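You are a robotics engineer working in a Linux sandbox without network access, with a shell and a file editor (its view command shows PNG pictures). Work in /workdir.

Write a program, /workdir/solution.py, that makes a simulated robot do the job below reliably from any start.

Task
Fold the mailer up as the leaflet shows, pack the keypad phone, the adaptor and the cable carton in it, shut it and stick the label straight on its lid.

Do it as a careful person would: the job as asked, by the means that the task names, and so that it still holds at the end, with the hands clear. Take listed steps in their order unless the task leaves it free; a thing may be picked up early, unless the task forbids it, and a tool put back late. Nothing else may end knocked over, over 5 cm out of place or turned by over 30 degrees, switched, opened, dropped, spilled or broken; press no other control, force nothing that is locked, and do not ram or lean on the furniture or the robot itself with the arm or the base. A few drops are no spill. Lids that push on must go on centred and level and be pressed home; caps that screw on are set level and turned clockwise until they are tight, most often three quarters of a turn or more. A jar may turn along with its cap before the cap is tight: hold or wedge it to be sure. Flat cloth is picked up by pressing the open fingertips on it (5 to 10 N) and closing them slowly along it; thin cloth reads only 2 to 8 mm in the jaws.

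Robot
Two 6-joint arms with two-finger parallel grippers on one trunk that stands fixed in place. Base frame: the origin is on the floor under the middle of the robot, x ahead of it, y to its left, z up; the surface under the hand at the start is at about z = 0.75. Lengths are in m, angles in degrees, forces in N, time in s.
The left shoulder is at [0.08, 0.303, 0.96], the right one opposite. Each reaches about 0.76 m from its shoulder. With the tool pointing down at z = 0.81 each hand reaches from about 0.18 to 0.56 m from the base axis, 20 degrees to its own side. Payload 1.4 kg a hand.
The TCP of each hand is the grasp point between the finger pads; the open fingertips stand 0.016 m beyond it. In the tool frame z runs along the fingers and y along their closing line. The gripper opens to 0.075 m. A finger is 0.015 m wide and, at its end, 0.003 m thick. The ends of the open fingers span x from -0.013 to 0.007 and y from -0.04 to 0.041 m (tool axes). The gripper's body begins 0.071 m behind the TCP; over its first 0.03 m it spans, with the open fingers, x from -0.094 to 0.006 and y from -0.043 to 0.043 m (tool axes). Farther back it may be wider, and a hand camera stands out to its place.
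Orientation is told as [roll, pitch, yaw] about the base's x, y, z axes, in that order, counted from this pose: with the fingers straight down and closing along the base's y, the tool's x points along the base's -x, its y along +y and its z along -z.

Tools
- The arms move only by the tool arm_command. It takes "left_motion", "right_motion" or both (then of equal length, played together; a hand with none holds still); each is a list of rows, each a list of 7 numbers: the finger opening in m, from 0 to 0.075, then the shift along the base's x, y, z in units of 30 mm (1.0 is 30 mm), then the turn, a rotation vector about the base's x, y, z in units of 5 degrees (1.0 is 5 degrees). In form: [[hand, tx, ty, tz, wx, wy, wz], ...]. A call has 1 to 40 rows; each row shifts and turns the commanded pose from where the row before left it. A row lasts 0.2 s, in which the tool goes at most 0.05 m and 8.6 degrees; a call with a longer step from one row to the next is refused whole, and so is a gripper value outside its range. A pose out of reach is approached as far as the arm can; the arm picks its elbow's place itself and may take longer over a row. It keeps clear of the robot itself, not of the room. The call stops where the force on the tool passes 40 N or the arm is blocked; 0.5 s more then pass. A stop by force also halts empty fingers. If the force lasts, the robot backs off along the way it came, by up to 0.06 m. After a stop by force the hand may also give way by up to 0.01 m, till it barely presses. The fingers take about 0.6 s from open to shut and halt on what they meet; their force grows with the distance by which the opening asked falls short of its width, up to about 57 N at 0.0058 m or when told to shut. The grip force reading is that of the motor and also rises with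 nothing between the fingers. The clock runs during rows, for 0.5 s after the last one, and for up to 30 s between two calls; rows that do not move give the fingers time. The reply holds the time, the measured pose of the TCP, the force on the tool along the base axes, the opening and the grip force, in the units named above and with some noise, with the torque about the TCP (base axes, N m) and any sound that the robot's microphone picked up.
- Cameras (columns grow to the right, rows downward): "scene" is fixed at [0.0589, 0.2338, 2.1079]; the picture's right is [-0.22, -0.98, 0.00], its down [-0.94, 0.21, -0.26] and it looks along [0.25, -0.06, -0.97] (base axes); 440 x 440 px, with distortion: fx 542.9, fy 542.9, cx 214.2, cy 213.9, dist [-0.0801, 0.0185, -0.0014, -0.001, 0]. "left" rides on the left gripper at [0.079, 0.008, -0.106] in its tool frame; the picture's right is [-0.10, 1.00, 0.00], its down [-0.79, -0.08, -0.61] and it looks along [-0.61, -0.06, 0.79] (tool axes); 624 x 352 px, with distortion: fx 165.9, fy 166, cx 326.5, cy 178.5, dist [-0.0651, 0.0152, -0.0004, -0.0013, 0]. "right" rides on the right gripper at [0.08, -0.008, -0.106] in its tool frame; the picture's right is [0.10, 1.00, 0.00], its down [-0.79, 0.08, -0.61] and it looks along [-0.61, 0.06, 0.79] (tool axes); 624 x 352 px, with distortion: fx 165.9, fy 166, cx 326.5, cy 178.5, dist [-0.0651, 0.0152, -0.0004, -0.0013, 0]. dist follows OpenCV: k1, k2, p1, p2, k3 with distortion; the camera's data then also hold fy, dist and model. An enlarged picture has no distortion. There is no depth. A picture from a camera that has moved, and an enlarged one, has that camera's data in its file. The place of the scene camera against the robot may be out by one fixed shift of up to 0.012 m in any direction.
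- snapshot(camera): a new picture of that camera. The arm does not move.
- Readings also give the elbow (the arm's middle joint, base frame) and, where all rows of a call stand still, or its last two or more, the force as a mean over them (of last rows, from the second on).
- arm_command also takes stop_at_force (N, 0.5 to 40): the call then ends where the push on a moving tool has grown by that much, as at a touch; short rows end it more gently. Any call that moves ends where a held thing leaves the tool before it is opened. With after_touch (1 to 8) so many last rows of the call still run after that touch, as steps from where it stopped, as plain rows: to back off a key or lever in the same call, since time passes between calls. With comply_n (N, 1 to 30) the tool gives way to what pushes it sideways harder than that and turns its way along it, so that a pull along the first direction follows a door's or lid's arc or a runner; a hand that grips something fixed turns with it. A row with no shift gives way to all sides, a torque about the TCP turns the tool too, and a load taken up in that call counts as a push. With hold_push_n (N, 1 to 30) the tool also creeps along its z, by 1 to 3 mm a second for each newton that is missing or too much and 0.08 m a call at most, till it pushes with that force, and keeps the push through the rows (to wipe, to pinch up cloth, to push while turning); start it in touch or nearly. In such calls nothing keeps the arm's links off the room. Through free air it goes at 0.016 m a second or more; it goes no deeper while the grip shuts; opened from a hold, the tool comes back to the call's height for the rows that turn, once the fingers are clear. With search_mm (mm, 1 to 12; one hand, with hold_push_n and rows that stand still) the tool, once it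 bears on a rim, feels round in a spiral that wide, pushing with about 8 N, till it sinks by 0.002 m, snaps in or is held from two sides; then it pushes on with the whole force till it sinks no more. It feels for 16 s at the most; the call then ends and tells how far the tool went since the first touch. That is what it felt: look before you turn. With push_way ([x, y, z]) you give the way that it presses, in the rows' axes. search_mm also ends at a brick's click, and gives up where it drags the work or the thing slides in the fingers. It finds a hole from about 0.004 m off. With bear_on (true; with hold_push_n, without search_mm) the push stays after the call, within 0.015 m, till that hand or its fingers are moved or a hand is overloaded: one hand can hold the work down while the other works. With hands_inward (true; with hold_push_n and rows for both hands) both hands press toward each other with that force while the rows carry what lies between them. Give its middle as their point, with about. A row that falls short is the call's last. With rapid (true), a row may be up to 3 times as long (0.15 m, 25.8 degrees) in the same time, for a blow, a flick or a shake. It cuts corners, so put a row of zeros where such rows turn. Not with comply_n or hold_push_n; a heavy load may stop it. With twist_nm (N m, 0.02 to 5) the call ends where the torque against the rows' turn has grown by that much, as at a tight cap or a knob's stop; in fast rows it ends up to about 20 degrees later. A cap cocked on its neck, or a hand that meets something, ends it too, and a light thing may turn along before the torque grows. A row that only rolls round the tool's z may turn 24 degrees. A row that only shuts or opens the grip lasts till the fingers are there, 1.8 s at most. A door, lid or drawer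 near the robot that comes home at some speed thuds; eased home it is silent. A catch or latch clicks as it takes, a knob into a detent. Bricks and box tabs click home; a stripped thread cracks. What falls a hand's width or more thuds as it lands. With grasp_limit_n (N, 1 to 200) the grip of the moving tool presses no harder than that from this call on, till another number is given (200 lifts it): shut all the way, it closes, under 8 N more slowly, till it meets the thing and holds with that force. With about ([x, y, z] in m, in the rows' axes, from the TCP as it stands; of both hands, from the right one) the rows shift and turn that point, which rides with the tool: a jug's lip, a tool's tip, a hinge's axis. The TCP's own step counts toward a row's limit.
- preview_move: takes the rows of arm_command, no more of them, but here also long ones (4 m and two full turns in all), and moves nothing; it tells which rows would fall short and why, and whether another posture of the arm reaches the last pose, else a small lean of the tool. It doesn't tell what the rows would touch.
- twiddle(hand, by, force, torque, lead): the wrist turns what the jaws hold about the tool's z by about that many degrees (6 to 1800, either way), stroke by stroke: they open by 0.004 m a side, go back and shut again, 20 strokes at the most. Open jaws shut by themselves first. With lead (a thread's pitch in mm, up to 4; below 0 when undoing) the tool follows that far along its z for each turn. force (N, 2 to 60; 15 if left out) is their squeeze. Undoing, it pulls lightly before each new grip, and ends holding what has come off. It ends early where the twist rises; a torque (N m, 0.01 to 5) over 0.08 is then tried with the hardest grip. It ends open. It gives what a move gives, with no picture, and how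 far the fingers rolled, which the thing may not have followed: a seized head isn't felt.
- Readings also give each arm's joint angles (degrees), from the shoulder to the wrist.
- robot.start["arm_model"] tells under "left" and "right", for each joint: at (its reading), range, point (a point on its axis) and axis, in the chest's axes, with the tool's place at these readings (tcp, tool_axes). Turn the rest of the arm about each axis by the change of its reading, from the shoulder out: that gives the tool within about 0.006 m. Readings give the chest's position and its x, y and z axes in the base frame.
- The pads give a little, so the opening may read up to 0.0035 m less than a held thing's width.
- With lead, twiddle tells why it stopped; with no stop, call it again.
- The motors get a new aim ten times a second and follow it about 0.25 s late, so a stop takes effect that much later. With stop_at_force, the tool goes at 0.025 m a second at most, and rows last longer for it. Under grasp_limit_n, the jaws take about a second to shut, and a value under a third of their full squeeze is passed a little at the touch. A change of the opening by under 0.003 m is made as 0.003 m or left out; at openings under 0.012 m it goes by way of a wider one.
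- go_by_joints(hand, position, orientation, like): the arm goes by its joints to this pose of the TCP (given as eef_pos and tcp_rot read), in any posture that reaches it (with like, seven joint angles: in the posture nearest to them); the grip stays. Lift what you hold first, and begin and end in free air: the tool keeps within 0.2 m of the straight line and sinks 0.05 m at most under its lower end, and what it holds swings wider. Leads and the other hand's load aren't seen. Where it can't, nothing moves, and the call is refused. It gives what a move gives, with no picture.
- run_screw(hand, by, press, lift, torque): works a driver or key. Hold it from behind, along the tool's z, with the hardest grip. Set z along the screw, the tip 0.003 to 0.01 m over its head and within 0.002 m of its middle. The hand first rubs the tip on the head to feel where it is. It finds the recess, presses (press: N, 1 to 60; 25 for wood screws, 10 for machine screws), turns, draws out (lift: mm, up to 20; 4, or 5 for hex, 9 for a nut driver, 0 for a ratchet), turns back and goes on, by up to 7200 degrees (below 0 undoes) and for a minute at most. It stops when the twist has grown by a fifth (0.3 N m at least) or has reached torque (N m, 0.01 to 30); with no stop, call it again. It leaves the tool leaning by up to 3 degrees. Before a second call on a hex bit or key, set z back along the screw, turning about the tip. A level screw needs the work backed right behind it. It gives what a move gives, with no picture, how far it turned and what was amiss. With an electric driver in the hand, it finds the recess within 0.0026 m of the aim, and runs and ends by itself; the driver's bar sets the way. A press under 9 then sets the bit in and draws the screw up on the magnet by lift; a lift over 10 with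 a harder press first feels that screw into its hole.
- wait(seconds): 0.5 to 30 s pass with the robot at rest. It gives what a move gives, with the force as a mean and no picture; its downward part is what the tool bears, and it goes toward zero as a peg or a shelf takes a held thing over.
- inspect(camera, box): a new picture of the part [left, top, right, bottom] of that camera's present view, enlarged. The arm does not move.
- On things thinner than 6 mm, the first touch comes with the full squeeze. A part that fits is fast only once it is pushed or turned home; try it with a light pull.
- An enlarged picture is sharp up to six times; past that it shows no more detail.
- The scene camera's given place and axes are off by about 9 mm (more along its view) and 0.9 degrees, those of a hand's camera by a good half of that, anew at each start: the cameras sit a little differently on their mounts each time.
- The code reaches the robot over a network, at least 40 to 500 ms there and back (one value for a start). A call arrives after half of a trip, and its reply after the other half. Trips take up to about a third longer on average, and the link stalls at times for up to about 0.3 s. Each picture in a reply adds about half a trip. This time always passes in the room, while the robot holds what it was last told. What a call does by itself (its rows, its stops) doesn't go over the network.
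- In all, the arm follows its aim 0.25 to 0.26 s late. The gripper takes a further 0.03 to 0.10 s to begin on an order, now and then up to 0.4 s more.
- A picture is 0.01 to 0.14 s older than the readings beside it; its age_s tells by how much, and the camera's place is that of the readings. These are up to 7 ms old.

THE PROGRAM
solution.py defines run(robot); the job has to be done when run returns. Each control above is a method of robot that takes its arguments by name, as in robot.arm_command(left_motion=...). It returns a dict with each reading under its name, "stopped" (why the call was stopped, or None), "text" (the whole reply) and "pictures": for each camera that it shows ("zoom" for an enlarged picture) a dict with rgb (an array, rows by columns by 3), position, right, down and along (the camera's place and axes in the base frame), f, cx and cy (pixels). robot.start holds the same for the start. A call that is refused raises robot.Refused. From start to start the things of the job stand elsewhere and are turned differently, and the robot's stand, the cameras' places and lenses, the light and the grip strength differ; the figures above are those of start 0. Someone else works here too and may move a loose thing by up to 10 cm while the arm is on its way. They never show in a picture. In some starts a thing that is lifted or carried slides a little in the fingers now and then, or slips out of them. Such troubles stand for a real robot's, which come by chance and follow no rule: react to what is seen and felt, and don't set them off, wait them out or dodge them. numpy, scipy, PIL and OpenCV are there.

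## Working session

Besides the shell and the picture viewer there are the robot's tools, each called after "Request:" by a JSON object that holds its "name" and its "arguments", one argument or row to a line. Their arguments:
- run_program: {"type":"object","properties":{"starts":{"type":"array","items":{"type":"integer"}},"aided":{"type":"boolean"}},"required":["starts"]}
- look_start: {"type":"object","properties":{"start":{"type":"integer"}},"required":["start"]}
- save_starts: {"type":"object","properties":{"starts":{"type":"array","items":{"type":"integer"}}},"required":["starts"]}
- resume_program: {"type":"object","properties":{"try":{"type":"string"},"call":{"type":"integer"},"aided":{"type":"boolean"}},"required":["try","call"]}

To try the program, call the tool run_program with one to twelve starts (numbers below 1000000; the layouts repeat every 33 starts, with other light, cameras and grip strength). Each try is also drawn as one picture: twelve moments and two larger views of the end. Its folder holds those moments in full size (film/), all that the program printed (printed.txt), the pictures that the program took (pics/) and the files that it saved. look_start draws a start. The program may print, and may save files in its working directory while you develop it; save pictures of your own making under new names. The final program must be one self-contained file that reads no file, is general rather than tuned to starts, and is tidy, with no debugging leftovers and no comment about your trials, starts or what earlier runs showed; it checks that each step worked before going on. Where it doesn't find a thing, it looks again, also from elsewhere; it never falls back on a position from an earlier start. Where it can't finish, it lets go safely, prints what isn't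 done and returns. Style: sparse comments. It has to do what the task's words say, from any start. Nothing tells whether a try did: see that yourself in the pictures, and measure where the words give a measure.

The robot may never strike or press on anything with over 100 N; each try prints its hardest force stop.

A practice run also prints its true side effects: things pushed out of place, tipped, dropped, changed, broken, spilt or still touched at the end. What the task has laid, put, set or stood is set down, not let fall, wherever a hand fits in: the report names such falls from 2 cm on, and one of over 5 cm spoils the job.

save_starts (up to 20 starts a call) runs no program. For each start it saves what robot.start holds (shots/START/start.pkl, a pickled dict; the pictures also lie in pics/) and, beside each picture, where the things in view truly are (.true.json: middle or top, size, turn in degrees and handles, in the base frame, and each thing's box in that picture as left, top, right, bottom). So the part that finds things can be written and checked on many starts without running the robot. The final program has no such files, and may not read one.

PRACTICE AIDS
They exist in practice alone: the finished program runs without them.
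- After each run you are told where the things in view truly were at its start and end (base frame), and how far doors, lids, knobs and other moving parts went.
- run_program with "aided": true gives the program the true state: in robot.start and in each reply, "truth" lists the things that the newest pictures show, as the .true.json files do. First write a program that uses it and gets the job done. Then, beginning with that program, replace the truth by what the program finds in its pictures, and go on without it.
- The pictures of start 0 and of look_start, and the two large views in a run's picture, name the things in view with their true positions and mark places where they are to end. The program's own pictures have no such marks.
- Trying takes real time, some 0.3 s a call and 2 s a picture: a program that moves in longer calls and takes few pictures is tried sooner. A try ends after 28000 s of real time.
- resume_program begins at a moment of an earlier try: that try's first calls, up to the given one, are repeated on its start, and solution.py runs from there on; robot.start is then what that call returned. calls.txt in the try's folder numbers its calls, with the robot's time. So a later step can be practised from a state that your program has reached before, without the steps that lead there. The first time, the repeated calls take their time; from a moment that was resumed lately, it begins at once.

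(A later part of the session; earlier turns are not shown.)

```bash
cd /workdir; cat src/a_core.py src/b_see.py
```

```text
"""Folds a roll-end mailer, packs three things in it, shuts it and labels it.

Lengths are in metres and angles in degrees. The mailer's frame has its origin on the bench under
the middle of the floor panel, u towards the lid, v to the left and z up.
"""
import copy

import cv2
import numpy as np
from scipy.ndimage import map_coordinates
from scipy.optimize import least_squares
from scipy.spatial.transform import Rotation

BENCH = 0.75
HANDS = ("left", "right")
SIDE = {"left": 1, "right": -1}
OTHER = {"left": "right", "right": "left"}
DOWN = np.diag([-1.0, 1.0, -1.0])
OPEN = 0.075
TIP = 0.016


class Trouble(Exception):
    """A step could not be finished."""


def vec(*a):
    return np.array(a, float)


def unit(a):
    return a / np.linalg.norm(a)


def cross(a, b):
    return vec(a[1] * b[2] - a[2] * b[1], a[2] * b[0] - a[0] * b[2], a[0] * b[1] - a[1] * b[0])


def expm(w):
    return cv2.Rodrigues(np.asarray(w, float))[0]


def logm(R):
    return Rotation.from_matrix(R).as_rotvec()


def rx(a):
    return expm((np.radians(a), 0, 0))


def ry(a):
    return expm((0, np.radians(a), 0))


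def rz(a):
    return expm((0, 0, np.radians(a)))


def sin(a):
    return np.sin(np.radians(a))


def cos(a):
    return np.cos(np.radians(a))


def wrap(a, period=360):
    return (a + period / 2) % period - period / 2


class Pose:
    """A place and orientation of the TCP, the finger opening, and the force and moment that the hand exerts."""

    def __init__(self, p, R, w, load=(0,) * 6):
        self.p, self.R, self.w, self.load = p, R, w, vec(*load)

    def point(self, x=0.0, y=0.0, z=TIP):
        return self.p + self.R @ vec(x, y, z)

    def shifted(self, d):
        return Pose(self.p + d, self.R, self.w, self.load)

    def opened(self, w):
        return Pose(self.p, self.R, w, self.load)

    def pushing(self, force, point=(0, 0, TIP)):
        return Pose(self.p, self.R, self.w, self.load + np.r_[force, cross(self.R @ vec(*point), force)])

    def towards(self, other, s):
        turn = expm(s * logm(other.R @ self.R.T))
        return Pose(self.p + s * (other.p - self.p), turn @ self.R, self.w + s * (other.w - self.w),
                    self.load + s * (other.load - self.load))


class Frame:
    """A place and heading on the bench."""

    def __init__(self, x, y, yaw):
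        self.o, self.yaw, self.R = vec(x, y, BENCH), yaw, rz(yaw)

    def out(self, p):
        return np.asarray(p, float) @ self.R.T + self.o

    def into(self, p):
        return (np.asarray(p, float) - self.o) @ self.R

    def pose(self, p, turn, w, point=(0, 0, TIP), push=(0, 0, 0)):
        """The pose, turned so from pointing down, that puts this point of the tool at p."""
        R = self.R @ turn @ DOWN
        return Pose(self.out(p) - R @ vec(*point), R, w).pushing(self.R @ push, point)

    def swung(self, pose, pivot, turn):
        pivot, turn = self.out(pivot), self.R @ turn @ self.R.T
        return Pose(pivot + turn @ (pose.p - pivot), turn @ pose.R, pose.w, pose.load)


class Arm:
    """Kinematics of one arm, and a linear model of how far it truly lies from its readings."""

    JOINTS = [0, 1, 3, 4, 5, 6]
    # joint zeros, sag, shift and tilt of the mount, link lengths, then the camera's shift and turn
    MEAN = vec(*[0] * 6, 0.0005, 0.002, 0.007, 0.008, *[0] * 13)
    SPREAD = vec(*[0.012] * 3, *[0.04] * 3, 0.001, 0.002, 0.005, 0.01, *[0.004] * 3, 0.004, 0.004,
                 0.002, 0.002, *[0.004] * 3, *[0.006] * 3)
    STIFFNESS = vec(68, 68, 68, 11, 11, 10)
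    FRICTION = np.radians([0.17, 0.72, 0.52, 0.42, 0.33, 0.33])
    DROOP = np.radians([0, 0, -0.28, 0.12, 0, 0])
    REVERSAL = np.radians([0.1, 0.15, 0.15, 0.3, 0.3, 0.3])

    def __init__(self, name, start):
        model = start["arm_model"][name]
        chest = vec(*start["chest position"])
        self.name = name
        self.zero = np.radians(model["at"])[self.JOINTS]
        self.limits = np.radians(model["range"])[self.JOINTS]
        self.points = np.array(model["point"])[self.JOINTS] + chest
        self.axes = np.array([unit(vec(*model["axis"][j])) for j in self.JOINTS])
        self.tcp = vec(*model["tcp"]) + chest
        self.tool = Rotation.from_matrix(np.array(model["tool_axes"]).T).as_matrix()
        self.errors = self.MEAN.copy()
        self.read(start)
        self.restart(self.reading.w)

    def restart(self, w):
        """Takes the measured pose for the commanded one, as the robot does after a stop."""
        self.command, self.aim = self.reading.opened(w), self.actual.opened(w)
        self.wanted, self.heading, self.bias = self.q, np.zeros(6), np.zeros(3)

    def read(self, reply):
        n = self.name
        R = Rotation.from_euler("xyz", reply[n + "_tcp_rot"], degrees=True).as_matrix() @ DOWN
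        self.reading = Pose(vec(*reply[n + "_eef_pos"]), R, float(np.clip(reply[n + "_width"], 0, OPEN)))
        self.q = np.radians(reply[n + "_joint angles"])[self.JOINTS]
        self.force = vec(*reply[n + "_contact_force"])

    def forward(self, q):
        R, t, axes, points = np.eye(3), np.zeros(3), [], []
        for axis, point, angle in zip(self.axes, self.points, q - self.zero):
            axes.append(R @ axis)
            points.append(R @ point + t)
            turn = expm(axis * angle)
            t = t + R @ (point - turn @ point)
            R = R @ turn
        p, axes, points = R @ self.tcp + t, np.array(axes), np.array(points)
        return p, R @ self.tool, np.vstack([np.cross(axes, p - points).T, axes.T]), points

    def inverse(self, pose, q):
        """Joint angles for a pose, and how far they miss it."""
        for _ in range(30):
            p, R, J, _ = self.forward(q)
            e = np.r_[pose.p - p, 0.2 * logm(pose.R @ R.T)]
            if np.linalg.norm(e) < 2e-4:
                break
            J[3:] *= 0.2
            step = J.T @ np.linalg.solve(J @ J.T + 1e-5 * np.eye(6), e)
            q = q + step / max(1.0, abs(step).max() / 0.4)
            q = np.clip(q, self.limits[:, 0] + 0.04, self.limits[:, 1] - 0.04)
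            q[2] = max(q[2], 0.6)
        return q, np.linalg.norm(e)

    def error_terms(self, q):
        """The TCP's shift and turn for one unit of each of the arm's own errors."""
        p, R, J, pts = self.forward(q)
        masses = [(pts[1:3].mean(0), 1.2, 1), (pts[2:4].mean(0), 1.0, 2), (pts[3], 0.8, 3),
                  (p + R @ vec(-0.04, 0, -0.1), 0.7, 5)]
        load = [sum(cross(c - pts[j], (0, 0, -9.8 * m)) @ J[3:, j] for c, m, last in masses if last >= j)
                for j in range(1, 5)]
        shifts = [np.r_[d, 0, 0, 0] for d in np.eye(3)]
        tilts = [np.r_[cross(a, p - pts[0]), a] for a in np.eye(3)[:2]]
        links = [np.r_[unit(pts[j + 1] - pts[j]), 0, 0, 0] for j in (1, 2)]
        return np.column_stack([J, J[:, 1:5] * load, *shifts, *tilts, *links])

    def corrected(self, pose, q, sign=1):
        e = sign * self.error_terms(q) @ self.errors[:-6]
        return Pose(pose.p + e[:3], expm(e[3:]) @ pose.R, pose.w)

    @property
    def actual(self):
        return self.corrected(self.reading, self.q)

    def reaches(self, *poses):
        q = self.q
        for pose in poses:
            q, miss = self.inverse(pose, q)
            if miss > 0.002:
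                return False
        return True

    @property
    def lag(self):
        return self.aim.point() - self.actual.point()

    def lean_in(self, most):
        """Adds the push that makes up for the lag, up to so many newtons in the soft directions."""
        _, R, J, _ = self.forward(self.q)
        J = J[:3] + np.cross(J[3:].T, TIP * R[:, 2]).T
        give, ways = np.linalg.eigh(J / self.STIFFNESS @ J.T)
        most = np.maximum(most, 0.004 / give)
        self.bias = ways @ np.clip(self.bias @ ways + 0.75 * (self.lag @ ways) / give, -most, most)

    def rows(self, way):
        """Command rows that lead the soft joints by their friction and by the push that is wanted."""
        q, rows = self.q, []
        for k, pose in enumerate(way):
            q, _ = self.inverse(pose, q)
            q, _ = self.inverse(self.corrected(pose, q, -1), q)
            wanted = q + self.forward(q)[2].T @ pose.pushing(self.bias).load / self.STIFFNESS
            self.heading = np.clip(self.heading + (wanted - self.wanted) / self.REVERSAL, -1, 1)
            self.wanted = wanted
            p, R = self.forward(wanted + self.FRICTION * self.heading + self.DROOP)[:2]
            while True:
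                shift, turn = p - self.command.p, logm(R @ self.command.R.T)
                s = 1 / max(1.0, np.linalg.norm(shift) / 0.049, np.linalg.norm(turn) / np.radians(8.5))
                w = float(np.clip(pose.w, 0, OPEN))
                rows.append([w, *(s * shift / 0.03).tolist(), *(s * np.degrees(turn) / 5).tolist()])
                self.command = Pose(self.command.p + s * shift, expm(s * turn) @ self.command.R, w)
                if s == 1 or k < len(way) - 1:
                    break
        self.aim = way[-1]
        return rows


class Rig:
    """Moves the two arms along paths that are given in true coordinates."""

    def __init__(self, robot):
        self.robot = robot
        self.arm = {h: Arm(h, robot.start) for h in HANDS}
        self.reply = robot.start

    def call(self, **arguments):
        self.reply = self.robot.arm_command(**arguments)
        for arm in self.arm.values():
            arm.read(self.reply)
        return self.reply["stopped"]

    def move(self, step=0.02, turn=6.0, rest=0, options=None, **paths):
        """Goes through the poses given for each hand; says whether it got to the end."""
        paths = {h: list(p) if isinstance(p, (list, tuple)) else [p] for h, p in paths.items()}
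        ways = {h: [self.arm[h].aim] for h in paths}
        for k in range(max(map(len, paths.values()))):
            legs = {h: (ways[h][-1], p[min(k, len(p) - 1)]) for h, p in paths.items()}
            n = int(np.ceil(max(max(np.linalg.norm(b.p - a.p) / step, abs(b.w - a.w) / max(step, 0.006),
                                    np.degrees(np.linalg.norm(logm(b.R @ a.R.T))) / turn,
                                    np.linalg.norm(b.load - a.load) / 6, 1)
                                for a, b in legs.values())))
            for h, (a, b) in legs.items():
                ways[h] += [a.towards(b, (i + 1) / n) for i in range(n)]
        rows = {h: self.arm[h].rows(way[1:] + way[-1:] * rest) for h, way in ways.items()}
        length = max(map(len, rows.values()))
        rows = {h: r + [[r[-1][0], 0, 0, 0, 0, 0, 0]] * (length - len(r)) for h, r in rows.items()}
        for i in range(0, length, 40):
            stopped = self.call(**{h + "_motion": r[i:i + 40] for h, r in rows.items()}, **options or {})
            short = [h for h in paths if f"{h} hand out of reach" in self.reply["text"]]
            for h in HANDS if stopped else paths if short and i + 40 < length else short:
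                self.arm[h].restart(rows[h][i:i + 40][-1][0] if h in rows else self.arm[h].aim.w)
            if stopped or short:
                return False
        return True

    def follow(self, hand, poses, step=0.01, most=4.0, within=0.002):
        """Goes through the poses, making up for light loads as they show; says whether it got there."""
        arm = self.arm[hand]
        for k, pose in enumerate(poses + poses[-1:] * 3):
            if not self.move(step, **{hand: pose}):
                return False
            if k >= len(poses) - 1 and np.linalg.norm(arm.lag) < within:
                return True
            arm.lean_in(most)
        return np.linalg.norm(arm.lag) < 3 * within

    def relax(self, hand):
        self.arm[hand].bias = np.zeros(3)

    def nudge(self, hand, shift, step=0.01):
        return self.move(step, **{hand: self.arm[hand].aim.shifted(vec(*shift))})


class View:
    """A picture and the camera that took it."""

    def __init__(self, picture):
        self.rgb = np.asarray(picture["rgb"])
        self.o = vec(*picture["position"])
        axes = np.column_stack([picture[k] for k in ("right", "down", "along")])
        self.R = Rotation.from_matrix(axes).as_matrix()
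        self.f = vec(picture["f"], picture.get("fy", picture["f"]))
        self.c = vec(picture["cx"], picture["cy"])
        self.dist = np.zeros(5) if picture.get("dist") is None else vec(*picture["dist"])
        self.size = vec(*self.rgb.shape[1::-1])
        self.log = np.log(cv2.GaussianBlur(self.rgb.astype(np.float32), (0, 0), 0.8) + 6)
        self.hue = cv2.GaussianBlur(self.log[..., [1, 0]] - self.log[..., [0, 2]], (0, 0), 1.0)

    def moved(self, x, pivot):
        view, turn = copy.copy(self), expm(x[3:])
        view.o, view.R = pivot + turn @ (self.o - pivot) + x[:3], turn @ self.R
        return view

    def project(self, P):
        Q = (P - self.o) @ self.R
        n = np.clip(Q[..., :2] / np.maximum(Q[..., 2:], 1e-3), -4, 4)
        x, y = n[..., 0], n[..., 1]
        k1, k2, p1, p2, _ = self.dist
        r = x * x + y * y
        s = 1 + k1 * r + k2 * r * r
        return np.stack([x * s + 2 * p1 * x * y + p2 * (r + 2 * x * x),
                         y * s + p1 * (r + 2 * y * y) + 2 * p2 * x * y], -1) * self.f + self.c

    def rays(self, px):
        n = ((np.asarray(px, float) - self.c) / self.f).reshape(-1, 1, 2)
        n = cv2.undistortPoints(n, np.eye(3), self.dist)[:, 0]
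        return np.c_[n, np.ones(len(n))] @ self.R.T

    def lift(self, px, z):
        d = self.rays(px)
        return self.o + d * (z - self.o[2]) / d[:, 2:]

    def shows(self, px, margin=0):
        return ((px > margin) & (px < self.size - 1 - margin)).all(-1)

    def sample(self, image, px):
        px = px.astype(np.float32)
        return cv2.remap(image, px[..., 0], px[..., 1], cv2.INTER_LINEAR, borderMode=cv2.BORDER_REPLICATE)


def mirrored(half):
    return half + [(u, -v) for u, v in half[::-1]]


def blank_panels():
    """Each panel's parent, the way it reaches out from its crease, and its outline in mm."""
    panels = {
        "floor": (None, (0, 0), mirrored([(-54, 95.7), (54, 95.7)])),
        "front": ("floor", (-1, 0), mirrored([(-106, 2), (-109, 8), (-116.2, 10.5), (-116.2, 92.2), (-54, 92.2)])),
        "back": ("floor", (1, 0), mirrored([(54, 92.2), (117, 92.2)])),
        "lid": ("back", (1, 0), mirrored([(117, 84.5), (221.5, 84.5)])),
        "tuck": ("lid", (1, 0), mirrored([(221.5, 80), (260, 80), (272, 74), (278, 57)])),
    }
    ear = [(56.5, 92.2), (56.5, 139), (60, 142), (99.5, 142), (113.5, 118), (115, 92.2)]
    sides = {
        "front ear": ("front", [(-u, v) for u, v in ear[::-1]]),
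        "back ear": ("back", ear),
        "outer": ("floor", [(-55.5, 95.7), (-55.5, 158.8), (55.5, 158.8), (55.5, 95.7)]),
        "top": ("outer", [(-52, 158.8), (-52, 165.6), (52, 165.6), (52, 158.8)]),
        "inner": ("top", [(-52, 165.6), (-48.5, 227.6), (48.5, 227.6), (52, 165.6)]),
        "wing": ("lid", [(120, 84.5), (126, 103), (137, 117), (151, 130), (164, 138.5), (196, 138.5), (215, 84.5)]),
    }
    for hand, s in SIDE.items():
        for name, (parent, outline) in sides.items():
            parent = f"{hand} {parent}" if parent in sides else parent
            panels[f"{hand} {name}"] = (parent, (0, s), [(u, s * v) for u, v in outline[::s]])
    return panels


class Mailer:
    """Where the mailer lies and how far each crease is folded."""

    PANELS = blank_panels()
    CARD = 0.003

    def __init__(self, frame, folds=None):
        self.frame = frame
        self.folds = dict.fromkeys(self.PANELS, 0.0) | (folds or {})

    def varied(self, x, names=()):
        f = self.frame
        folds = {n: self.folds[n] + np.degrees(a) for n, a in zip(names, x[3:])}
        return Mailer(Frame(f.o[0] + x[0], f.o[1] + x[1], f.yaw + np.degrees(x[2])), self.folds | folds)

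    @classmethod
    def outline(cls, name):
        flat = np.array(cls.PANELS[name][2]) / 1000
        return np.c_[flat, np.full(len(flat), cls.CARD / 2)]

    def placements(self):
        """For each panel, the turn and shift that take it from the flat blank to its place."""
        placed = {None: (self.frame.R, self.frame.o)}
        for name, (parent, way, _) in self.PANELS.items():
            R, t = placed[parent]
            if self.folds[name]:
                way = vec(*way, 0)
                crease = way * (self.outline(name) @ way).min() + (0, 0, self.CARD / 2)
                turn = expm(cross(way, (0, 0, 1)) * np.radians(self.folds[name]))
                R, t = R @ turn, t + R @ (crease - turn @ crease)
            placed[name] = R, t
        del placed[None]
        return placed

    def polygons(self):
        return {name: self.outline(name) @ R.T + t for name, (R, t) in self.placements().items()}

    def silhouette(self, view):
        mask = np.zeros(view.rgb.shape[:2], np.uint8)
        for corners in self.polygons().values():
            ring = np.concatenate([np.linspace(a, b, 4, False) for a, b in zip(corners, np.roll(corners, -1, 0))])
            cv2.fillPoly(mask, [np.round(view.project(ring) * 8).astype(np.int32)], 1, shift=3)
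        return mask


def rim_samples(spacing=0.005):
    """Points along the edges of all panels, each with its edge's direction and its panel's number."""
    rows = []
    for k, name in enumerate(Mailer.PANELS):
        corners = Mailer.outline(name)
        for a, b in zip(corners, np.roll(corners, -1, 0)):
            n = int(np.linalg.norm(b - a) / spacing)
            rows += [np.r_[a + (b - a) * (i + 0.5) / n, unit(b - a), k] for i in range(n) if n > 1]
    rows = np.array(rows)
    return rows[:, :3], rows[:, 3:6], rows[:, 6].astype(int)


RIM, RIM_WAY, RIM_PANEL = rim_samples()


def rim(mailer, eye):
    """The edge samples on the faces turned to the eye, their directions and the ways out of the card."""
    R, t = (np.array(a)[RIM_PANEL] for a in zip(*mailer.placements().values()))
    P, way, normal = np.einsum("nij,nj->ni", R, RIM) + t, np.einsum("nij,nj->ni", R, RIM_WAY), R[:, :, 2]
    facing = np.sign(((eye - P) * normal).sum(1))[:, None]
    return P + facing * normal * Mailer.CARD / 2, way, np.cross(normal, way)


def find_edges(view, mailer, reach):
    """Where, within reach pixels of the model's outline, the picture turns from card to bench."""
    P, way, out = rim(mailer, view.o)
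    px = view.project(P)
    along = view.project(P + 1e-3 * way) - px
    normal = along[:, ::-1] * (-1, 1) / (np.linalg.norm(along, axis=1)[:, None] + 1e-9)
    normal *= np.sign((normal * (view.project(P + 1e-3 * out) - px)).sum(1))[:, None]
    ray = P - view.o
    use = view.shows(px, 8) & (ray @ view.R[:, 2] > 0.4 * np.linalg.norm(ray, axis=1))
    beyond = px[:, None] + normal[:, None] * vec(2.5, 4, 6)[:, None]
    use &= ~view.sample(mailer.silhouette(view), beyond).any(1)
    s = np.arange(-reach - 4, reach + 4.1, 0.5)
    line = px[:, None] + normal[:, None] * s[:, None]
    hue, light = view.sample(view.hue, line), view.sample(view.log, line)[..., 1]

    def drop(a, k):
        return a[:, 8 - k:len(s) - 8 - k] - a[:, 8 + k:len(s) - 8 + k]

    score = drop(hue[..., 0], 6) + 0.3 * drop(light, 4) if reach > 5 else drop(light, 2)
    score *= (hue[:, :-16, 1] > 0.25) & (hue[:, 16:, 1] > 0.35) & (drop(hue[..., 0], 8) > 0.05)
    j, i = np.clip(score.argmax(1), 1, score.shape[1] - 2), np.arange(len(P))
    a, b, c = score[i, j - 1], score[i, j], score[i, j + 1]
    offset = s[8 + j] + 0.5 * np.clip(0.5 * (a - c) / np.minimum(a - 2 * b + c, -1e-6), -1, 1)
    found = use & (b > 0.1)
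    return found, (px + normal * offset[:, None])[found], normal[found], use.sum()


def fit_outline(vary, spread, reaches):
    """Fits the unknowns of vary(x) -> (views, mailer) to the outline seen in the pictures.

    Gives them, their covariance and the share of the outline that was found where it should be.
    """
    x = np.zeros(len(spread))
    for reach in reaches:
        views, mailer = vary(x)
        edges = [find_edges(view, mailer, reach) for view in views]

        def misses(x):
            views, mailer = vary(x)
            return np.concatenate([((view.project(rim(mailer, view.o)[0][found]) - px) * normal).sum(1)
                                   for view, (found, px, normal, _) in zip(views, edges)])

        miss, scale = misses(x), max(0.5, reach / 5)
        J = np.column_stack([(misses(x + d) - miss) / 1e-5 for d in 1e-5 * np.eye(len(x))])
        step = np.zeros(len(x))
        for _ in range(12):
            weight = 1 / (scale ** 2 + (miss + J @ step) ** 2)
            information = (J.T * weight) @ J / 4 + np.diag(spread ** -2.0)
            step = -np.linalg.solve(information, (J.T * weight) @ miss / 4 + x / spread ** 2)
        x = x + step
    share = (abs(miss + J @ step) < 1).sum() / max(1, sum(e[3] for e in edges))
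    return x, np.linalg.inv(information), share


def search_blank(view, near=None, cell=0.004):
    """Matches the flat blank, at every place and heading or near a frame, against the card's colour."""
    n = int(0.31 / cell)
    middle, span = (vec(0.45, 0), 0.28) if near is None else (near.o, 0.05)
    steps = cell * np.arange(-n - int(span / cell), n + int(span / cell) + 1)
    x, y = np.meshgrid(middle[0] + steps, middle[1] + steps, indexing="ij")
    P = np.dstack([x, y, np.full_like(x, BENCH)])
    px, ray = view.project(P), P - view.o
    hue = view.sample(view.hue, px)
    warm = view.shows(px) & (ray @ view.R[:, 2] > 0.4 * np.linalg.norm(ray, axis=2))
    warm &= (hue[..., 1] > 0.3) & (hue[..., 0] < -0.05)
    if warm.sum() < 100:
        return 0.0, Mailer(near or Frame(*middle, 0))
    pale = hue[..., 0] - 0.4 * hue[..., 1]
    split = np.percentile(pale[warm], [25, 92]).mean()
    card = np.where(warm, np.clip((pale - split) / 0.08, -1, 1), 0).astype(np.float32)
    best = (-np.inf,)
    for yaw in range(-180, 180, 4) if near is None else near.yaw + np.arange(-8, 9, 2):
        shape = np.zeros((2 * n + 1, 2 * n + 1), np.uint8)
        for corners in Mailer(Frame(0, 0, yaw)).polygons().values():
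            cv2.fillPoly(shape, [np.round((corners[:, 1::-1] / cell + n) * 8).astype(np.int32)], 1, shift=3)
        pattern = 2.0 * shape - cv2.dilate(shape, np.ones((11, 11), np.uint8))
        score = cv2.matchTemplate(card, pattern.astype(np.float32), cv2.TM_CCORR) / abs(pattern).sum()
        i, j = np.unravel_index(score.argmax(), score.shape)
        best = max(best, (score[i, j], x[i + n, 0], y[0, j + n], yaw))
    return best[0], Mailer(Frame(*best[1:]))
```

```bash
cd /workdir; cat src/c_eyes.py src/d_job.py src/e_fold.py
```

```text
def about(view_pivot, pivot, axes):
    """The shifts and turns about one pivot that unit moves along and about these axes make at another."""
    return np.block([[axes, np.cross(axes.T, view_pivot - pivot).T], [np.zeros((3, 3)), axes]])


class Eyes:
    """The three cameras, with what has been learnt of their errors and those of the arms."""

    SCENE_SPREAD = vec(0.008, 0.008, 0.012, 0.015, 0.015, 0.015)
    FINGER_TIPS = np.array([(0.006, -0.039, TIP), (0.006, 0.039, TIP)])

    def __init__(self, rig):
        self.rig = rig
        self.scene_error = np.zeros(6)
        self.scene = View(rig.robot.start["pictures"]["scene"])

    def take(self, camera, box=None):
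        """A picture as the robot gives it, with the state of the arm that carries the camera."""
        if box is None:
            view = View(self.rig.robot.snapshot(camera=camera)["pictures"][camera])
        else:
            view = View(self.rig.robot.inspect(camera=camera, box=[int(b) for b in box])["pictures"]["zoom"])
        arm = self.rig.arm.get(camera)
        return camera, view, arm and arm.reading, arm and arm.error_terms(arm.q)

    def placed(self, shot):
        camera, view, tool, terms = shot
        if camera == "scene":
            return view.moved(self.scene_error, view.o)
        errors = self.rig.arm[camera].errors
        mount = np.r_[tool.R @ errors[-6:-3], tool.R @ errors[-3:]]
        return view.moved(mount, view.o).moved(terms @ errors[:-6], tool.p)

    def look(self, camera, box=None):
        return self.placed(self.take(camera, box))

    def scene_box(self, centre, radius):
        view = self.scene.moved(self.scene_error, self.scene.o)
        half = min(radius * view.f[0] / ((centre - view.o) @ view.R[:, 2]), view.size.min() / 2 - 1)
        middle = np.clip(view.project(centre), half, view.size - 1 - half)
        return [*(middle - half), *(middle + half)]

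    def overview(self, centre, radius):
        return self.look("scene", self.scene_box(centre, radius))

    def finger_tips(self, shots):
        """The pixels of the two open fingertips: the peaks of what stays dark in all these pictures."""
        _, view, tool, _ = shots[0]
        light, found = np.max([shot[1].rgb[..., 0] for shot in shots], 0).astype(float), []
        expected = view.project(tool.p + self.FINGER_TIPS @ tool.R.T)
        mm = np.linalg.norm(expected[0] - expected[1]) / 78
        for x, y in expected:
            left, top = int(x - 14 * mm), int(y - 14 * mm)
            patch = cv2.GaussianBlur(light[top:int(y + 22 * mm), left:int(x + 14 * mm)], (0, 0), 0.8)
            dark = patch < 0.55 * np.median(patch[:int(6 * mm)])
            count, labels, stats, _ = cv2.connectedComponentsWithStats(dark.astype(np.uint8))
            if count < 2:
                return None
            ys, xs = np.nonzero(labels == 1 + stats[1:, cv2.CC_STAT_AREA].argmax())
            found.append((left + xs[ys < ys.min() + mm].mean(), top + ys.min() - 0.5))
        shift = np.array(found) - expected
        return np.array(found) if (abs(shift[0] - shift[1]) < (7 * mm, 2.5 * mm)).all() else None

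    def calibrate(self, shots, tips, mailer):
        """Fits the errors of arms and cameras, and the blank's place, to pictures of the flat blank."""
        n = len(Arm.MEAN)
        part = {"left": slice(0, n), "right": slice(n, 2 * n), "scene": slice(2 * n, 2 * n + 6)}
        spread = np.r_[Arm.SPREAD, Arm.SPREAD, self.SCENE_SPREAD, 0.1, 0.1, 0.5]
        mean = np.r_[Arm.MEAN, Arm.MEAN, np.zeros(9)]
        sightings = [self.first_sight(shot, mailer) for shot in shots]
        for _ in range(3):
            now = np.r_[self.rig.arm["left"].errors, self.rig.arm["right"].errors, self.scene_error, 0, 0, 0]
            blocks = []
            for shot, (seen, pivot, covariance) in ((a, b) for a, b in zip(shots, sightings) if b):
                camera, view, tool, terms = shot
                placed, frame, A = self.placed(shot), mailer.frame, np.zeros((6, len(now)))
                turn = frame.R @ seen.R @ placed.R.T
                y = np.r_[frame.out(seen.o) - pivot - turn @ (placed.o - pivot), logm(turn)]
                A[:, -3:] = -about(pivot, frame.o, np.eye(3))[:, [0, 1, 5]]
                if camera == "scene":
                    A[:, part[camera]] = about(pivot, placed.o, np.eye(3))
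                else:
                    A[:, part[camera]] = np.c_[terms, about(pivot, placed.o, tool.R)]
                root = np.linalg.inv(np.linalg.cholesky(covariance + np.diag([0.0008] * 3 + [0.003] * 3) ** 2))
                blocks.append((root @ A, root @ y))
            for shot, px in tips:
                camera, view, tool, _ = shot
                errors, A = self.rig.arm[camera].errors[-6:], np.zeros((4, len(now)))

                def shown(e):
                    mounted = view.moved(np.r_[tool.R @ e[:3], tool.R @ e[3:]], view.o)
                    return mounted.project(tool.p + self.FINGER_TIPS @ tool.R.T).ravel() / (0.003 * view.f[0])

                A[:, part[camera].stop - 6:part[camera].stop] = np.transpose(
                    [(shown(errors + d) - shown(errors)) / 1e-5 for d in 1e-5 * np.eye(6)])
                blocks.append((A, px.ravel() / (0.003 * view.f[0]) - shown(errors)))
            weights = np.ones(len(blocks))
            for _ in range(4):
                step = np.linalg.lstsq(np.vstack([np.diag(1 / spread)] + [w * A for w, (A, _) in zip(weights, blocks)]),
                                       np.concatenate([(mean - now) / spread] + [w * y for w, (_, y) in zip(weights, blocks)]),
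                                       rcond=None)[0]
                misfit = np.array([np.mean((A @ step - y) ** 2) for A, y in blocks])
                weights = 1 / np.sqrt(1 + misfit / 4)
            for hand in HANDS:
                self.rig.arm[hand].errors = (now + step)[part[hand]]
            self.scene_error = (now + step)[part["scene"]]
            mailer = mailer.varied(step[-3:])
        return mailer, misfit

    def first_sight(self, shot, mailer):
        """The camera's pose in the blank's frame, as this picture alone gives it."""
        camera, _, tool, _ = shot
        view = self.placed(shot)
        pivot = mailer.frame.o if camera == "scene" else tool.p
        score, near = search_blank(view, mailer.frame)
        x, covariance, share = fit_outline(lambda x: ([view.moved(x, pivot)], near),
                                           vec(0.02, 0.02, 0.02, 0.1, 0.1, 0.1), (16, 12, 8, 5, 3, 3))
        if share < 0.3:
            return None
        seen = view.moved(x, pivot)
        seen.o, seen.R = near.frame.into(seen.o), near.frame.R.T @ seen.R
        return seen, pivot, covariance


def lean(hand, pitch=0.0, roll=0.0, yaw=0.0, swing=0.0):
    """A tool turned by yaw towards the other hand, its top leant out to its own side and to the robot,
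    and the whole then swung round from that side towards the robot."""
    return rz(SIDE[hand] * swing) @ ry(-pitch) @ rx(-SIDE[hand] * roll) @ rz(-SIDE[hand] * yaw)


class Job:
    def __init__(self, robot):
        self.rig = Rig(robot)
        self.arm = self.rig.arm
        self.eyes = Eyes(self.rig)
        self.mailer = Mailer(Frame(0.4, 0, 0))

    @property
    def frame(self):
        return self.mailer.frame

    def pose(self, *arguments, **named):
        return self.mailer.frame.pose(*arguments, **named)

    def park(self, *hands):
        spots = {h: Pose(vec(0.26, SIDE[h] * 0.47, 0.96), rz(SIDE[h] * 20) @ DOWN, OPEN) for h in hands}
        self.rig.move(0.04, 7.5, **spots)

    def find_blank(self):
        view = self.eyes.overview(vec(0.45, 0, BENCH), 0.45)
        score, mailer = search_blank(view)
        x, _, share = fit_outline(lambda x: ([view], mailer.varied(x)), vec(0.02, 0.02, 0.1), (6, 4, 3))
        self.mailer = mailer.varied(x)
        return score, share

    def track(self, *names):
        """Measures the mailer's place and these folds anew."""
        view, mailer = self.eyes.overview(self.frame.out((0.02, 0, 0.03)), 0.27), self.mailer
        x, covariance, share = fit_outline(lambda x: ([view], mailer.varied(x, names)),
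                                           vec(0.02, 0.02, 0.1, *[0.2] * len(names)), (16, 12, 8, 5, 3, 3))
        self.mailer = mailer.varied(x, names)
        return share

    def calibrate(self, frame, places):
        shots, tips = [self.eyes.take("scene", self.eyes.scene_box(self.frame.out((0.07, 0, 0)), 0.29))], []
        for hand in HANDS:
            close = []
            for u, v, z, *turn in places:
                self.rig.move(0.04, 7.5, **{hand: frame.pose((u, SIDE[hand] * v, z), lean(hand, *turn), OPEN)})
                shots.append(self.eyes.take(hand))
                if turn[0] > 20:
                    close.append(self.eyes.take(hand, (256, 110, 396, 210)))
            px = self.eyes.finger_tips(close) if close else None
            if px is not None:
                tips.append((close[0], px))
            self.rig.nudge(hand, (0, 0, 0.06), 0.04)
            self.park(hand)
        self.mailer, misfit = self.eyes.calibrate(shots, tips, self.mailer)
        return misfit

    def touch(self, p, turn, force=(0, 0, 0)):
        """The pose of the shut fingers whose lowest corner is at the height of p."""
        R = turn @ DOWN
        return self.pose(vec(*p) + (0, 0, 0.0055 * abs(R[2, 0]) + 0.003 * abs(R[2, 1])), turn, 0, push=force)

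    def drag(self, frames, spots):
        """Presses two fingertips on these spots of the flat blank and slides it through the frames."""
        start, paths, ends = self.frame, {}, {}
        for hand, spot in spots.items():
            turn = rz(-start.yaw) @ lean(hand, 5, 25, 45)
            first = self.touch((*spot, Mailer.CARD), turn)
            way = [f.out((*spot, 0)) - start.out((*spot, 0)) for f in [start] + frames]
            path = [first, first.pushing((0, 0, -5))]
            for a, b in zip(way, way[1:]):
                push = 3.2 * unit(b - a + 1e-9) - (0, 0, 5)
                path += [first.shifted(a).pushing(push), first.shifted(b).pushing(push)]
            last = first.shifted(way[-1])
            paths[hand] = path + [last.pushing((0, 0, -5)), last, last.shifted((0, 0, 0.02))]
            ends[hand] = last.shifted((0, 0, 0.1))
        self.rig.move(0.04, 7.5, **{h: p[0].shifted((0, 0, 0.08)) for h, p in paths.items()})
        self.rig.move(0.012, **paths)
        self.rig.move(0.04, **ends)
        self.park(*HANDS)


ROUGH = ((-0.02, 0.06, 0.12, 10, 10, 30), (0.0, 0.12, 0.12, 0, 25, 90))
FINE = ((0.0, 0.22, 0.09, 0, 10, 90), (0.08, 0.15, 0.09, 25, 30, 70), (-0.02, 0.12, 0.09, 0, 40, 90),
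        (-0.11, 0.02, 0.07, 5, 10, 80), (-0.04, -0.03, 0.09, 30, 20, 40), (-0.07, 0.15, 0.06, -5, -10, 0),
        (0.0, 0.08, 0.08, 30, 0, -20), (-0.02, 0.02, 0.04, 15, 0, 0))


UP = vec(0, 0, 1)
FRONT_CREASE, BACK_CREASE = vec(-0.054, 0, 0.0015), vec(0.054, 0, 0.0015)


class Folder(Job):
    def finger(self, p, turn, w=0.0, side=(1, 0, 0), push=(0, 0, 0)):
        """The pose that puts the end of the pad on that side at p."""
        y = np.sign((turn @ DOWN)[:, 1] @ vec(*side)) * w / 2
        return self.pose(p, turn, w, (0, y, TIP), push)

    def hold(self, hand, u, v, turn, force=20, over=0.07):
        on, arm = self.touch((u, v, Mailer.CARD), turn), self.arm[hand]
        self.rig.move(0.04, 7.5, **{hand: on.shifted(over * UP)})
        self.rig.move(0.015, **{hand: [on.shifted(0.006 * UP), on, on.pushing(-0.6 * force * UP)]})
        self.rig.move(0.015, **{hand: on.shifted(-arm.lag * UP).pushing(-force * UP)})

    def let_go(self, hand, way=0.09 * UP):
        aim = self.arm[hand].aim
        free = Pose(aim.p, aim.R, aim.w)
        self.rig.relax(hand)
        self.rig.move(0.025, **{hand: [free, free.shifted(0.1 * way), free.shifted(way)]})

    def squeeze(self, hand):
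        return self.rig.reply[hand + "_grasp_force"]

    def pry_front(self, u=-0.043):
        """With one finger on the floor and one at the edge, cracks the front crease."""
        def span(angle=0, w=OPEN, far=0, near=0, z=0):
            gap = min(OPEN, w + 0.003)
            pose = self.finger((u, 0.075, Mailer.CARD + z), lean("left", 2.5 - angle, 0, 90), gap, push=-far * UP)
            return pose.pushing(-near * UP, (0, -gap / 2, TIP)).opened(w)

        move, notch = self.rig.move, 0.0032
        move(0.04, 7.5, left=span(z=0.04))
        self.rig.follow("left", [span(z=0.008)], 0.015, 0)
        move(0.01, left=[span(far=3, near=2), span(far=15, near=4)])
        for w in OPEN - notch * np.arange(1, 4):
            move(1, rest=1, left=span(0, w, 15, 4))
            if self.squeeze("left") > 7.5 and w < 0.07:
                break
        lifts = np.interp(range(0, 36, 4), (0, 8, 16, 32), (0, 3, 4, 2))
        move(1, 5, left=[span(4 * k, w - notch * (1 + k // 5), 19, -lift) for k, lift in enumerate(lifts)])
        held = self.squeeze("left") > 5
        move(1, left=span(32, w - 2 * notch, 2))
        self.rig.relax("left")
        move(1, rest=1, left=span(32, OPEN, z=0.002))
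        move(0.02, left=[span(30, z=0.02), span(15, z=0.07)])
        return held

    def on_front(self, hand, angle, w=0.0, reach=0.036, floor=0, v=0.055, roll=18):
        """Fingers astride the front wall, which stands at this angle on a floor raised about the back crease."""
        flat = self.pose(FRONT_CREASE + (-reach, SIDE[hand] * v, 0), lean(hand, 90, roll, 90), w)
        return self.frame.swung(self.frame.swung(flat, FRONT_CREASE, ry(angle)), BACK_CREASE, ry(floor))

    def under_front(self, u, z):
        return self.finger((u, -0.055, z), lean("right", 34, 18, 90), 0.028, (-1, 0, 0))

    def crack_back(self):
        move, follow = self.rig.move, self.rig.follow
        move(0.04, 7.5, right=self.under_front(-0.128, 0.05))
        self.hold("left", 0.088, 0.07, lean("left", -3, 42, 90))
        follow("right", [self.under_front(-0.128, 0.012)], most=0)
        move(0.005, right=[self.under_front(-0.126, 0.0065), self.under_front(-0.105, 0.0065)])
        follow("right", [self.on_front("right", 45, 0.028, reach) for reach in (0.048, 0.036)], 0.006, 2)
        move(0.008, rest=3, right=self.on_front("right", 45))
        self.rig.relax("right")
        follow("right", [self.on_front("right", 45 - 0.55 * f, floor=f) for f in (12, 25, 40, 55, 70)], within=0.004)
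        self.rig.relax("right")
        move(0.012, right=[self.on_front("right", 45 - 0.55 * f, floor=f) for f in (55, 40, 25)])
        self.let_go("left", vec(0, 0.06, 0.09))
        move(0.01, right=[self.on_front("right", 45, floor=12)] + [self.on_front("right", a) for a in (45, 65, 85, 108)])
        move(0.01, right=[self.on_front("right", a) for a in (85, 68, 52)])

    def on_lid(self, angle, w=0.03, v=0.072, behind=0.0015, reach=0.122):
        """Fingers astride the left wing, or shut, with the end of the lower one behind the lid."""
        along, back = vec(cos(angle), 0, sin(angle)), vec(sin(angle), 0, -cos(angle))
        roll = np.interp(angle, (25, 50, 100, 150), (60, 72, 72, 45))
        axis = lean("left", 0, roll, 0, np.interp(angle, (40, 80), (10 + 150 * max(0, self.frame.o[1]), 6)))[:, 2]
        y = unit(cross(axis, ry(max(0, angle - 90)) @ along if w else ry(min(0, angle - 75)) @ back))
        turn = np.column_stack([cross(y, axis), y, axis])
        p = BACK_CREASE + (0, v, 0) + reach * along + behind * back
        return self.finger(p, turn, w, back) if w else self.pose(p, turn, 0, (0.006, 0, TIP))

    def raise_back(self):
        move, follow = self.rig.move, self.rig.follow
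        outside = self.on_lid(21, 0.05, 0.148, 0.012)
        move(0.04, 7.5, left=outside.shifted(0.07 * UP))
        move(0.012, left=[outside, self.on_lid(21, 0.05, 0.115, 0.024), self.on_lid(28, 0.045, 0.09, 0.025)])
        move(0.008, rest=1, right=self.on_front("right", 52, 0.03))
        away = self.on_front("right", 52, 0.03, 0.09)
        move(0.03, right=[away, away.shifted(0.06 * UP)])
        self.hold("right", -0.03, -0.06, lean("right", 24, 33, 90), 14, 0.11)
        move(0.012, left=self.on_lid(32, 0.045, 0.075, 0.015))
        follow("left", [self.on_lid(a, 0.045) for a in (46, 62, 78, 95, 112)], 0.015, within=0.008)
        self.rig.relax("left")
        move(0.02, left=[self.on_lid(a, 0.045) for a in (95, 78, 62, 48)] + [self.on_lid(46, 0.045, 0.15, 0.008)])
        move(0.04, 7.5, left=self.on_lid(44, 0, 0.155, 0.008))
        self.let_go("right", 0.11 * UP)
        self.hold("right", 0, -0.175, lean("right", 5, 20, 0), 19, 0.11)
        move(0.015, left=[self.on_lid(44, 0, 0.1, 0.022), self.on_lid(60, 0, 0.072, 0.012)])
        sweep = ((78, 0.072, 0.122, 0), (96, 0.06, 0.122, 0), (114, 0.045, 0.122, 1), (130, 0.03, 0.115, 2), (142, 0.03, 0.098, 4),
                 (150, 0.03, 0.088, 7), (153, 0.03, 0.084, 13))
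        follow("left", [self.on_lid(a, 0, v, reach=r).pushing(-f * UP) for a, v, r, f in sweep], 0.015, 4, 0.03)
        self.rig.relax("left")
        move(0.02, left=[self.on_lid(a, 0, v, reach=r) for a, v, r in ((148, 0.03, 0.085), (135, 0.04, 0.09), (120, 0.05, 0.1), (100, 0.06, 0.11), (80, 0.07, 0.12))])
        self.let_go("left", self.frame.R @ vec(0, 0.09, 0.02))
        self.let_go("right", 0.12 * UP)
        self.mailer.folds |= {"front": 50, "back": 82}

    def grip(self, hand, angle, w=0.0, reach=0.034):
        return self.on_front(hand, angle, w, reach, v=0.04, roll=32)

    def take_front(self, hand):
        """Pinches the front wall and stands it up, pressing the mailer on the bench."""
        angle, move = self.mailer.folds["front"], self.rig.move
        above = self.grip(hand, angle, 0.034, 0.085)
        move(0.04, 7.5, **{hand: above.shifted(0.05 * UP)})
        self.rig.follow(hand, [above], 0.02, 0)
        move(0.01, **{hand: self.grip(hand, angle, 0.034)})
        move(0.008, rest=3, **{hand: self.grip(hand, angle)})
        self.stand_front(hand, 84)

    def stand_front(self, hand, angle, force=12):
        self.rig.move(0.01, **{hand: self.grip(hand, angle).pushing(-force * UP)})
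        self.mailer.folds["front"] = angle

    def on_panel(self, name, folds, flat, turn):
        """The shut fingers at a point given on the flat blank, carried along with this panel by these folds."""
        R, t = Mailer(self.frame, self.mailer.folds | folds).placements()[name]
        return self.pose(self.frame.into(R @ vec(*flat) + t), turn, 0)

    def fold_ear(self, hand, wall):
        name, s = f"{hand} {wall} ear", 1 if wall == "back" else -1
        turn = lean(hand, 30, 30, 90) if wall == "back" else lean(hand, 8, 36, -35)

        def at(fold, out=0.041, behind=0.004):
            give = np.interp(fold, (95, 170), (0, 20 * (wall == "back")))
            return self.on_panel(name, {name: fold, wall: self.mailer.folds[wall] - give}, (s * 0.088, SIDE[hand] * (0.0922 + out), -behind), turn)

        first = at(-5, 0.07, 0.018)
        self.rig.move(0.04, 7.5, **{hand: first.shifted(self.frame.R @ vec(-0.02, SIDE[hand] * 0.03, 0.09))})
        self.rig.move(0.015, **{hand: [first, at(-5, 0.043, 0.017)]})
        self.rig.follow(hand, [at(a) for a in (25, 50, 75, 100, 125, 150, 172)], within=0.005)
        self.rig.relax(hand)
        self.rig.move(0.015, **{hand: [at(a) for a in (145, 120, 95, 70)] + [at(65, 0.07, 0.01)]})
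        self.rig.move(0.04, **{hand: self.arm[hand].aim.shifted(self.frame.R @ vec(-0.01, SIDE[hand] * 0.02, 0.08))})
        self.mailer.folds[name] = 86

    def stand_back(self, hand="left"):
        move, rest = self.rig.move, self.mailer.folds["back"] - 6
        outside = self.on_lid(rest, 0, 0.16, 0.01)
        move(0.04, 7.5, left=outside.shifted(0.04 * UP))
        move(0.02, left=[outside, self.on_lid(rest, 0, 0.09, 0.02)] + [self.on_lid(a, 0, 0.072) for a in (rest + 12, 85, 96)])
        move(0.02, left=[self.on_lid(78, 0, 0.072, 0.01), self.on_lid(76, 0, 0.165, 0.01)])
        self.mailer.folds["back"] = 82

    def on_side(self, hand, outer, over=0, w=0.0, roll=0, reach=0.04, behind=0.004):
        """The leading fingertip on the inner wall, which is rolled so far over the outer wall."""
        folds = {f"{hand} outer": outer, f"{hand} top": over / 2, f"{hand} inner": over / 2}
        R, t = Mailer(self.frame, folds).placements()[f"{hand} inner"]
        p = self.frame.into(R @ vec(0, SIDE[hand] * (0.1656 + reach), -behind) + t)
        return self.finger(p, lean(hand, 20, roll), w, (0, -SIDE[hand], 0))

    def raise_side(self, hand):
        move, holder, s = self.rig.move, OTHER[hand], SIDE[hand]
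        tipped = self.frame.swung(self.grip(holder, 78), (0, -s * 0.11, 0), rx(s * 10))
        outside = self.on_side(hand, 14, roll=45, reach=0.085)
        move(0.04, 7.5, **{hand: outside.shifted(0.07 * UP)})
        move(0.01, **{holder: [self.grip(holder, 78), tipped]})
        move(0.015, **{hand: [outside, self.on_side(hand, 16, roll=48, reach=0.048), self.on_side(hand, 26, roll=55, reach=0.044)]})
        move(0.01, **{holder: self.grip(holder, 78)})
        self.stand_front(holder, 78)
        self.rig.follow(hand, [self.on_side(hand, a, roll=r) for a, r in ((42, 55), (58, 50), (74, 40), (90, 25))], within=0.005)
        self.stand_front(holder, 88)

    def roll_side(self, hand):
        path = [self.on_side(hand, 92, a, w, roll) for a, w, roll in
                ((22, 0, 15), (45, 0.02, 8), (68, 0.045, 4), (90, 0.058, 0), (112, 0.058, 0), (135, 0.05, 0), (155, 0.036, 0))]
        self.rig.follow(hand, path, most=8, within=0.005)
        self.rig.relax(hand)
        self.rig.move(0.008, rest=3, **{hand: self.pose((0, SIDE[hand] * 0.0923, 0.022), lean(hand, 20), 0)})
        self.rig.move(0.02, rest=1, **{hand: self.arm[hand].aim.opened(0.04)})
        self.let_go(hand)
```

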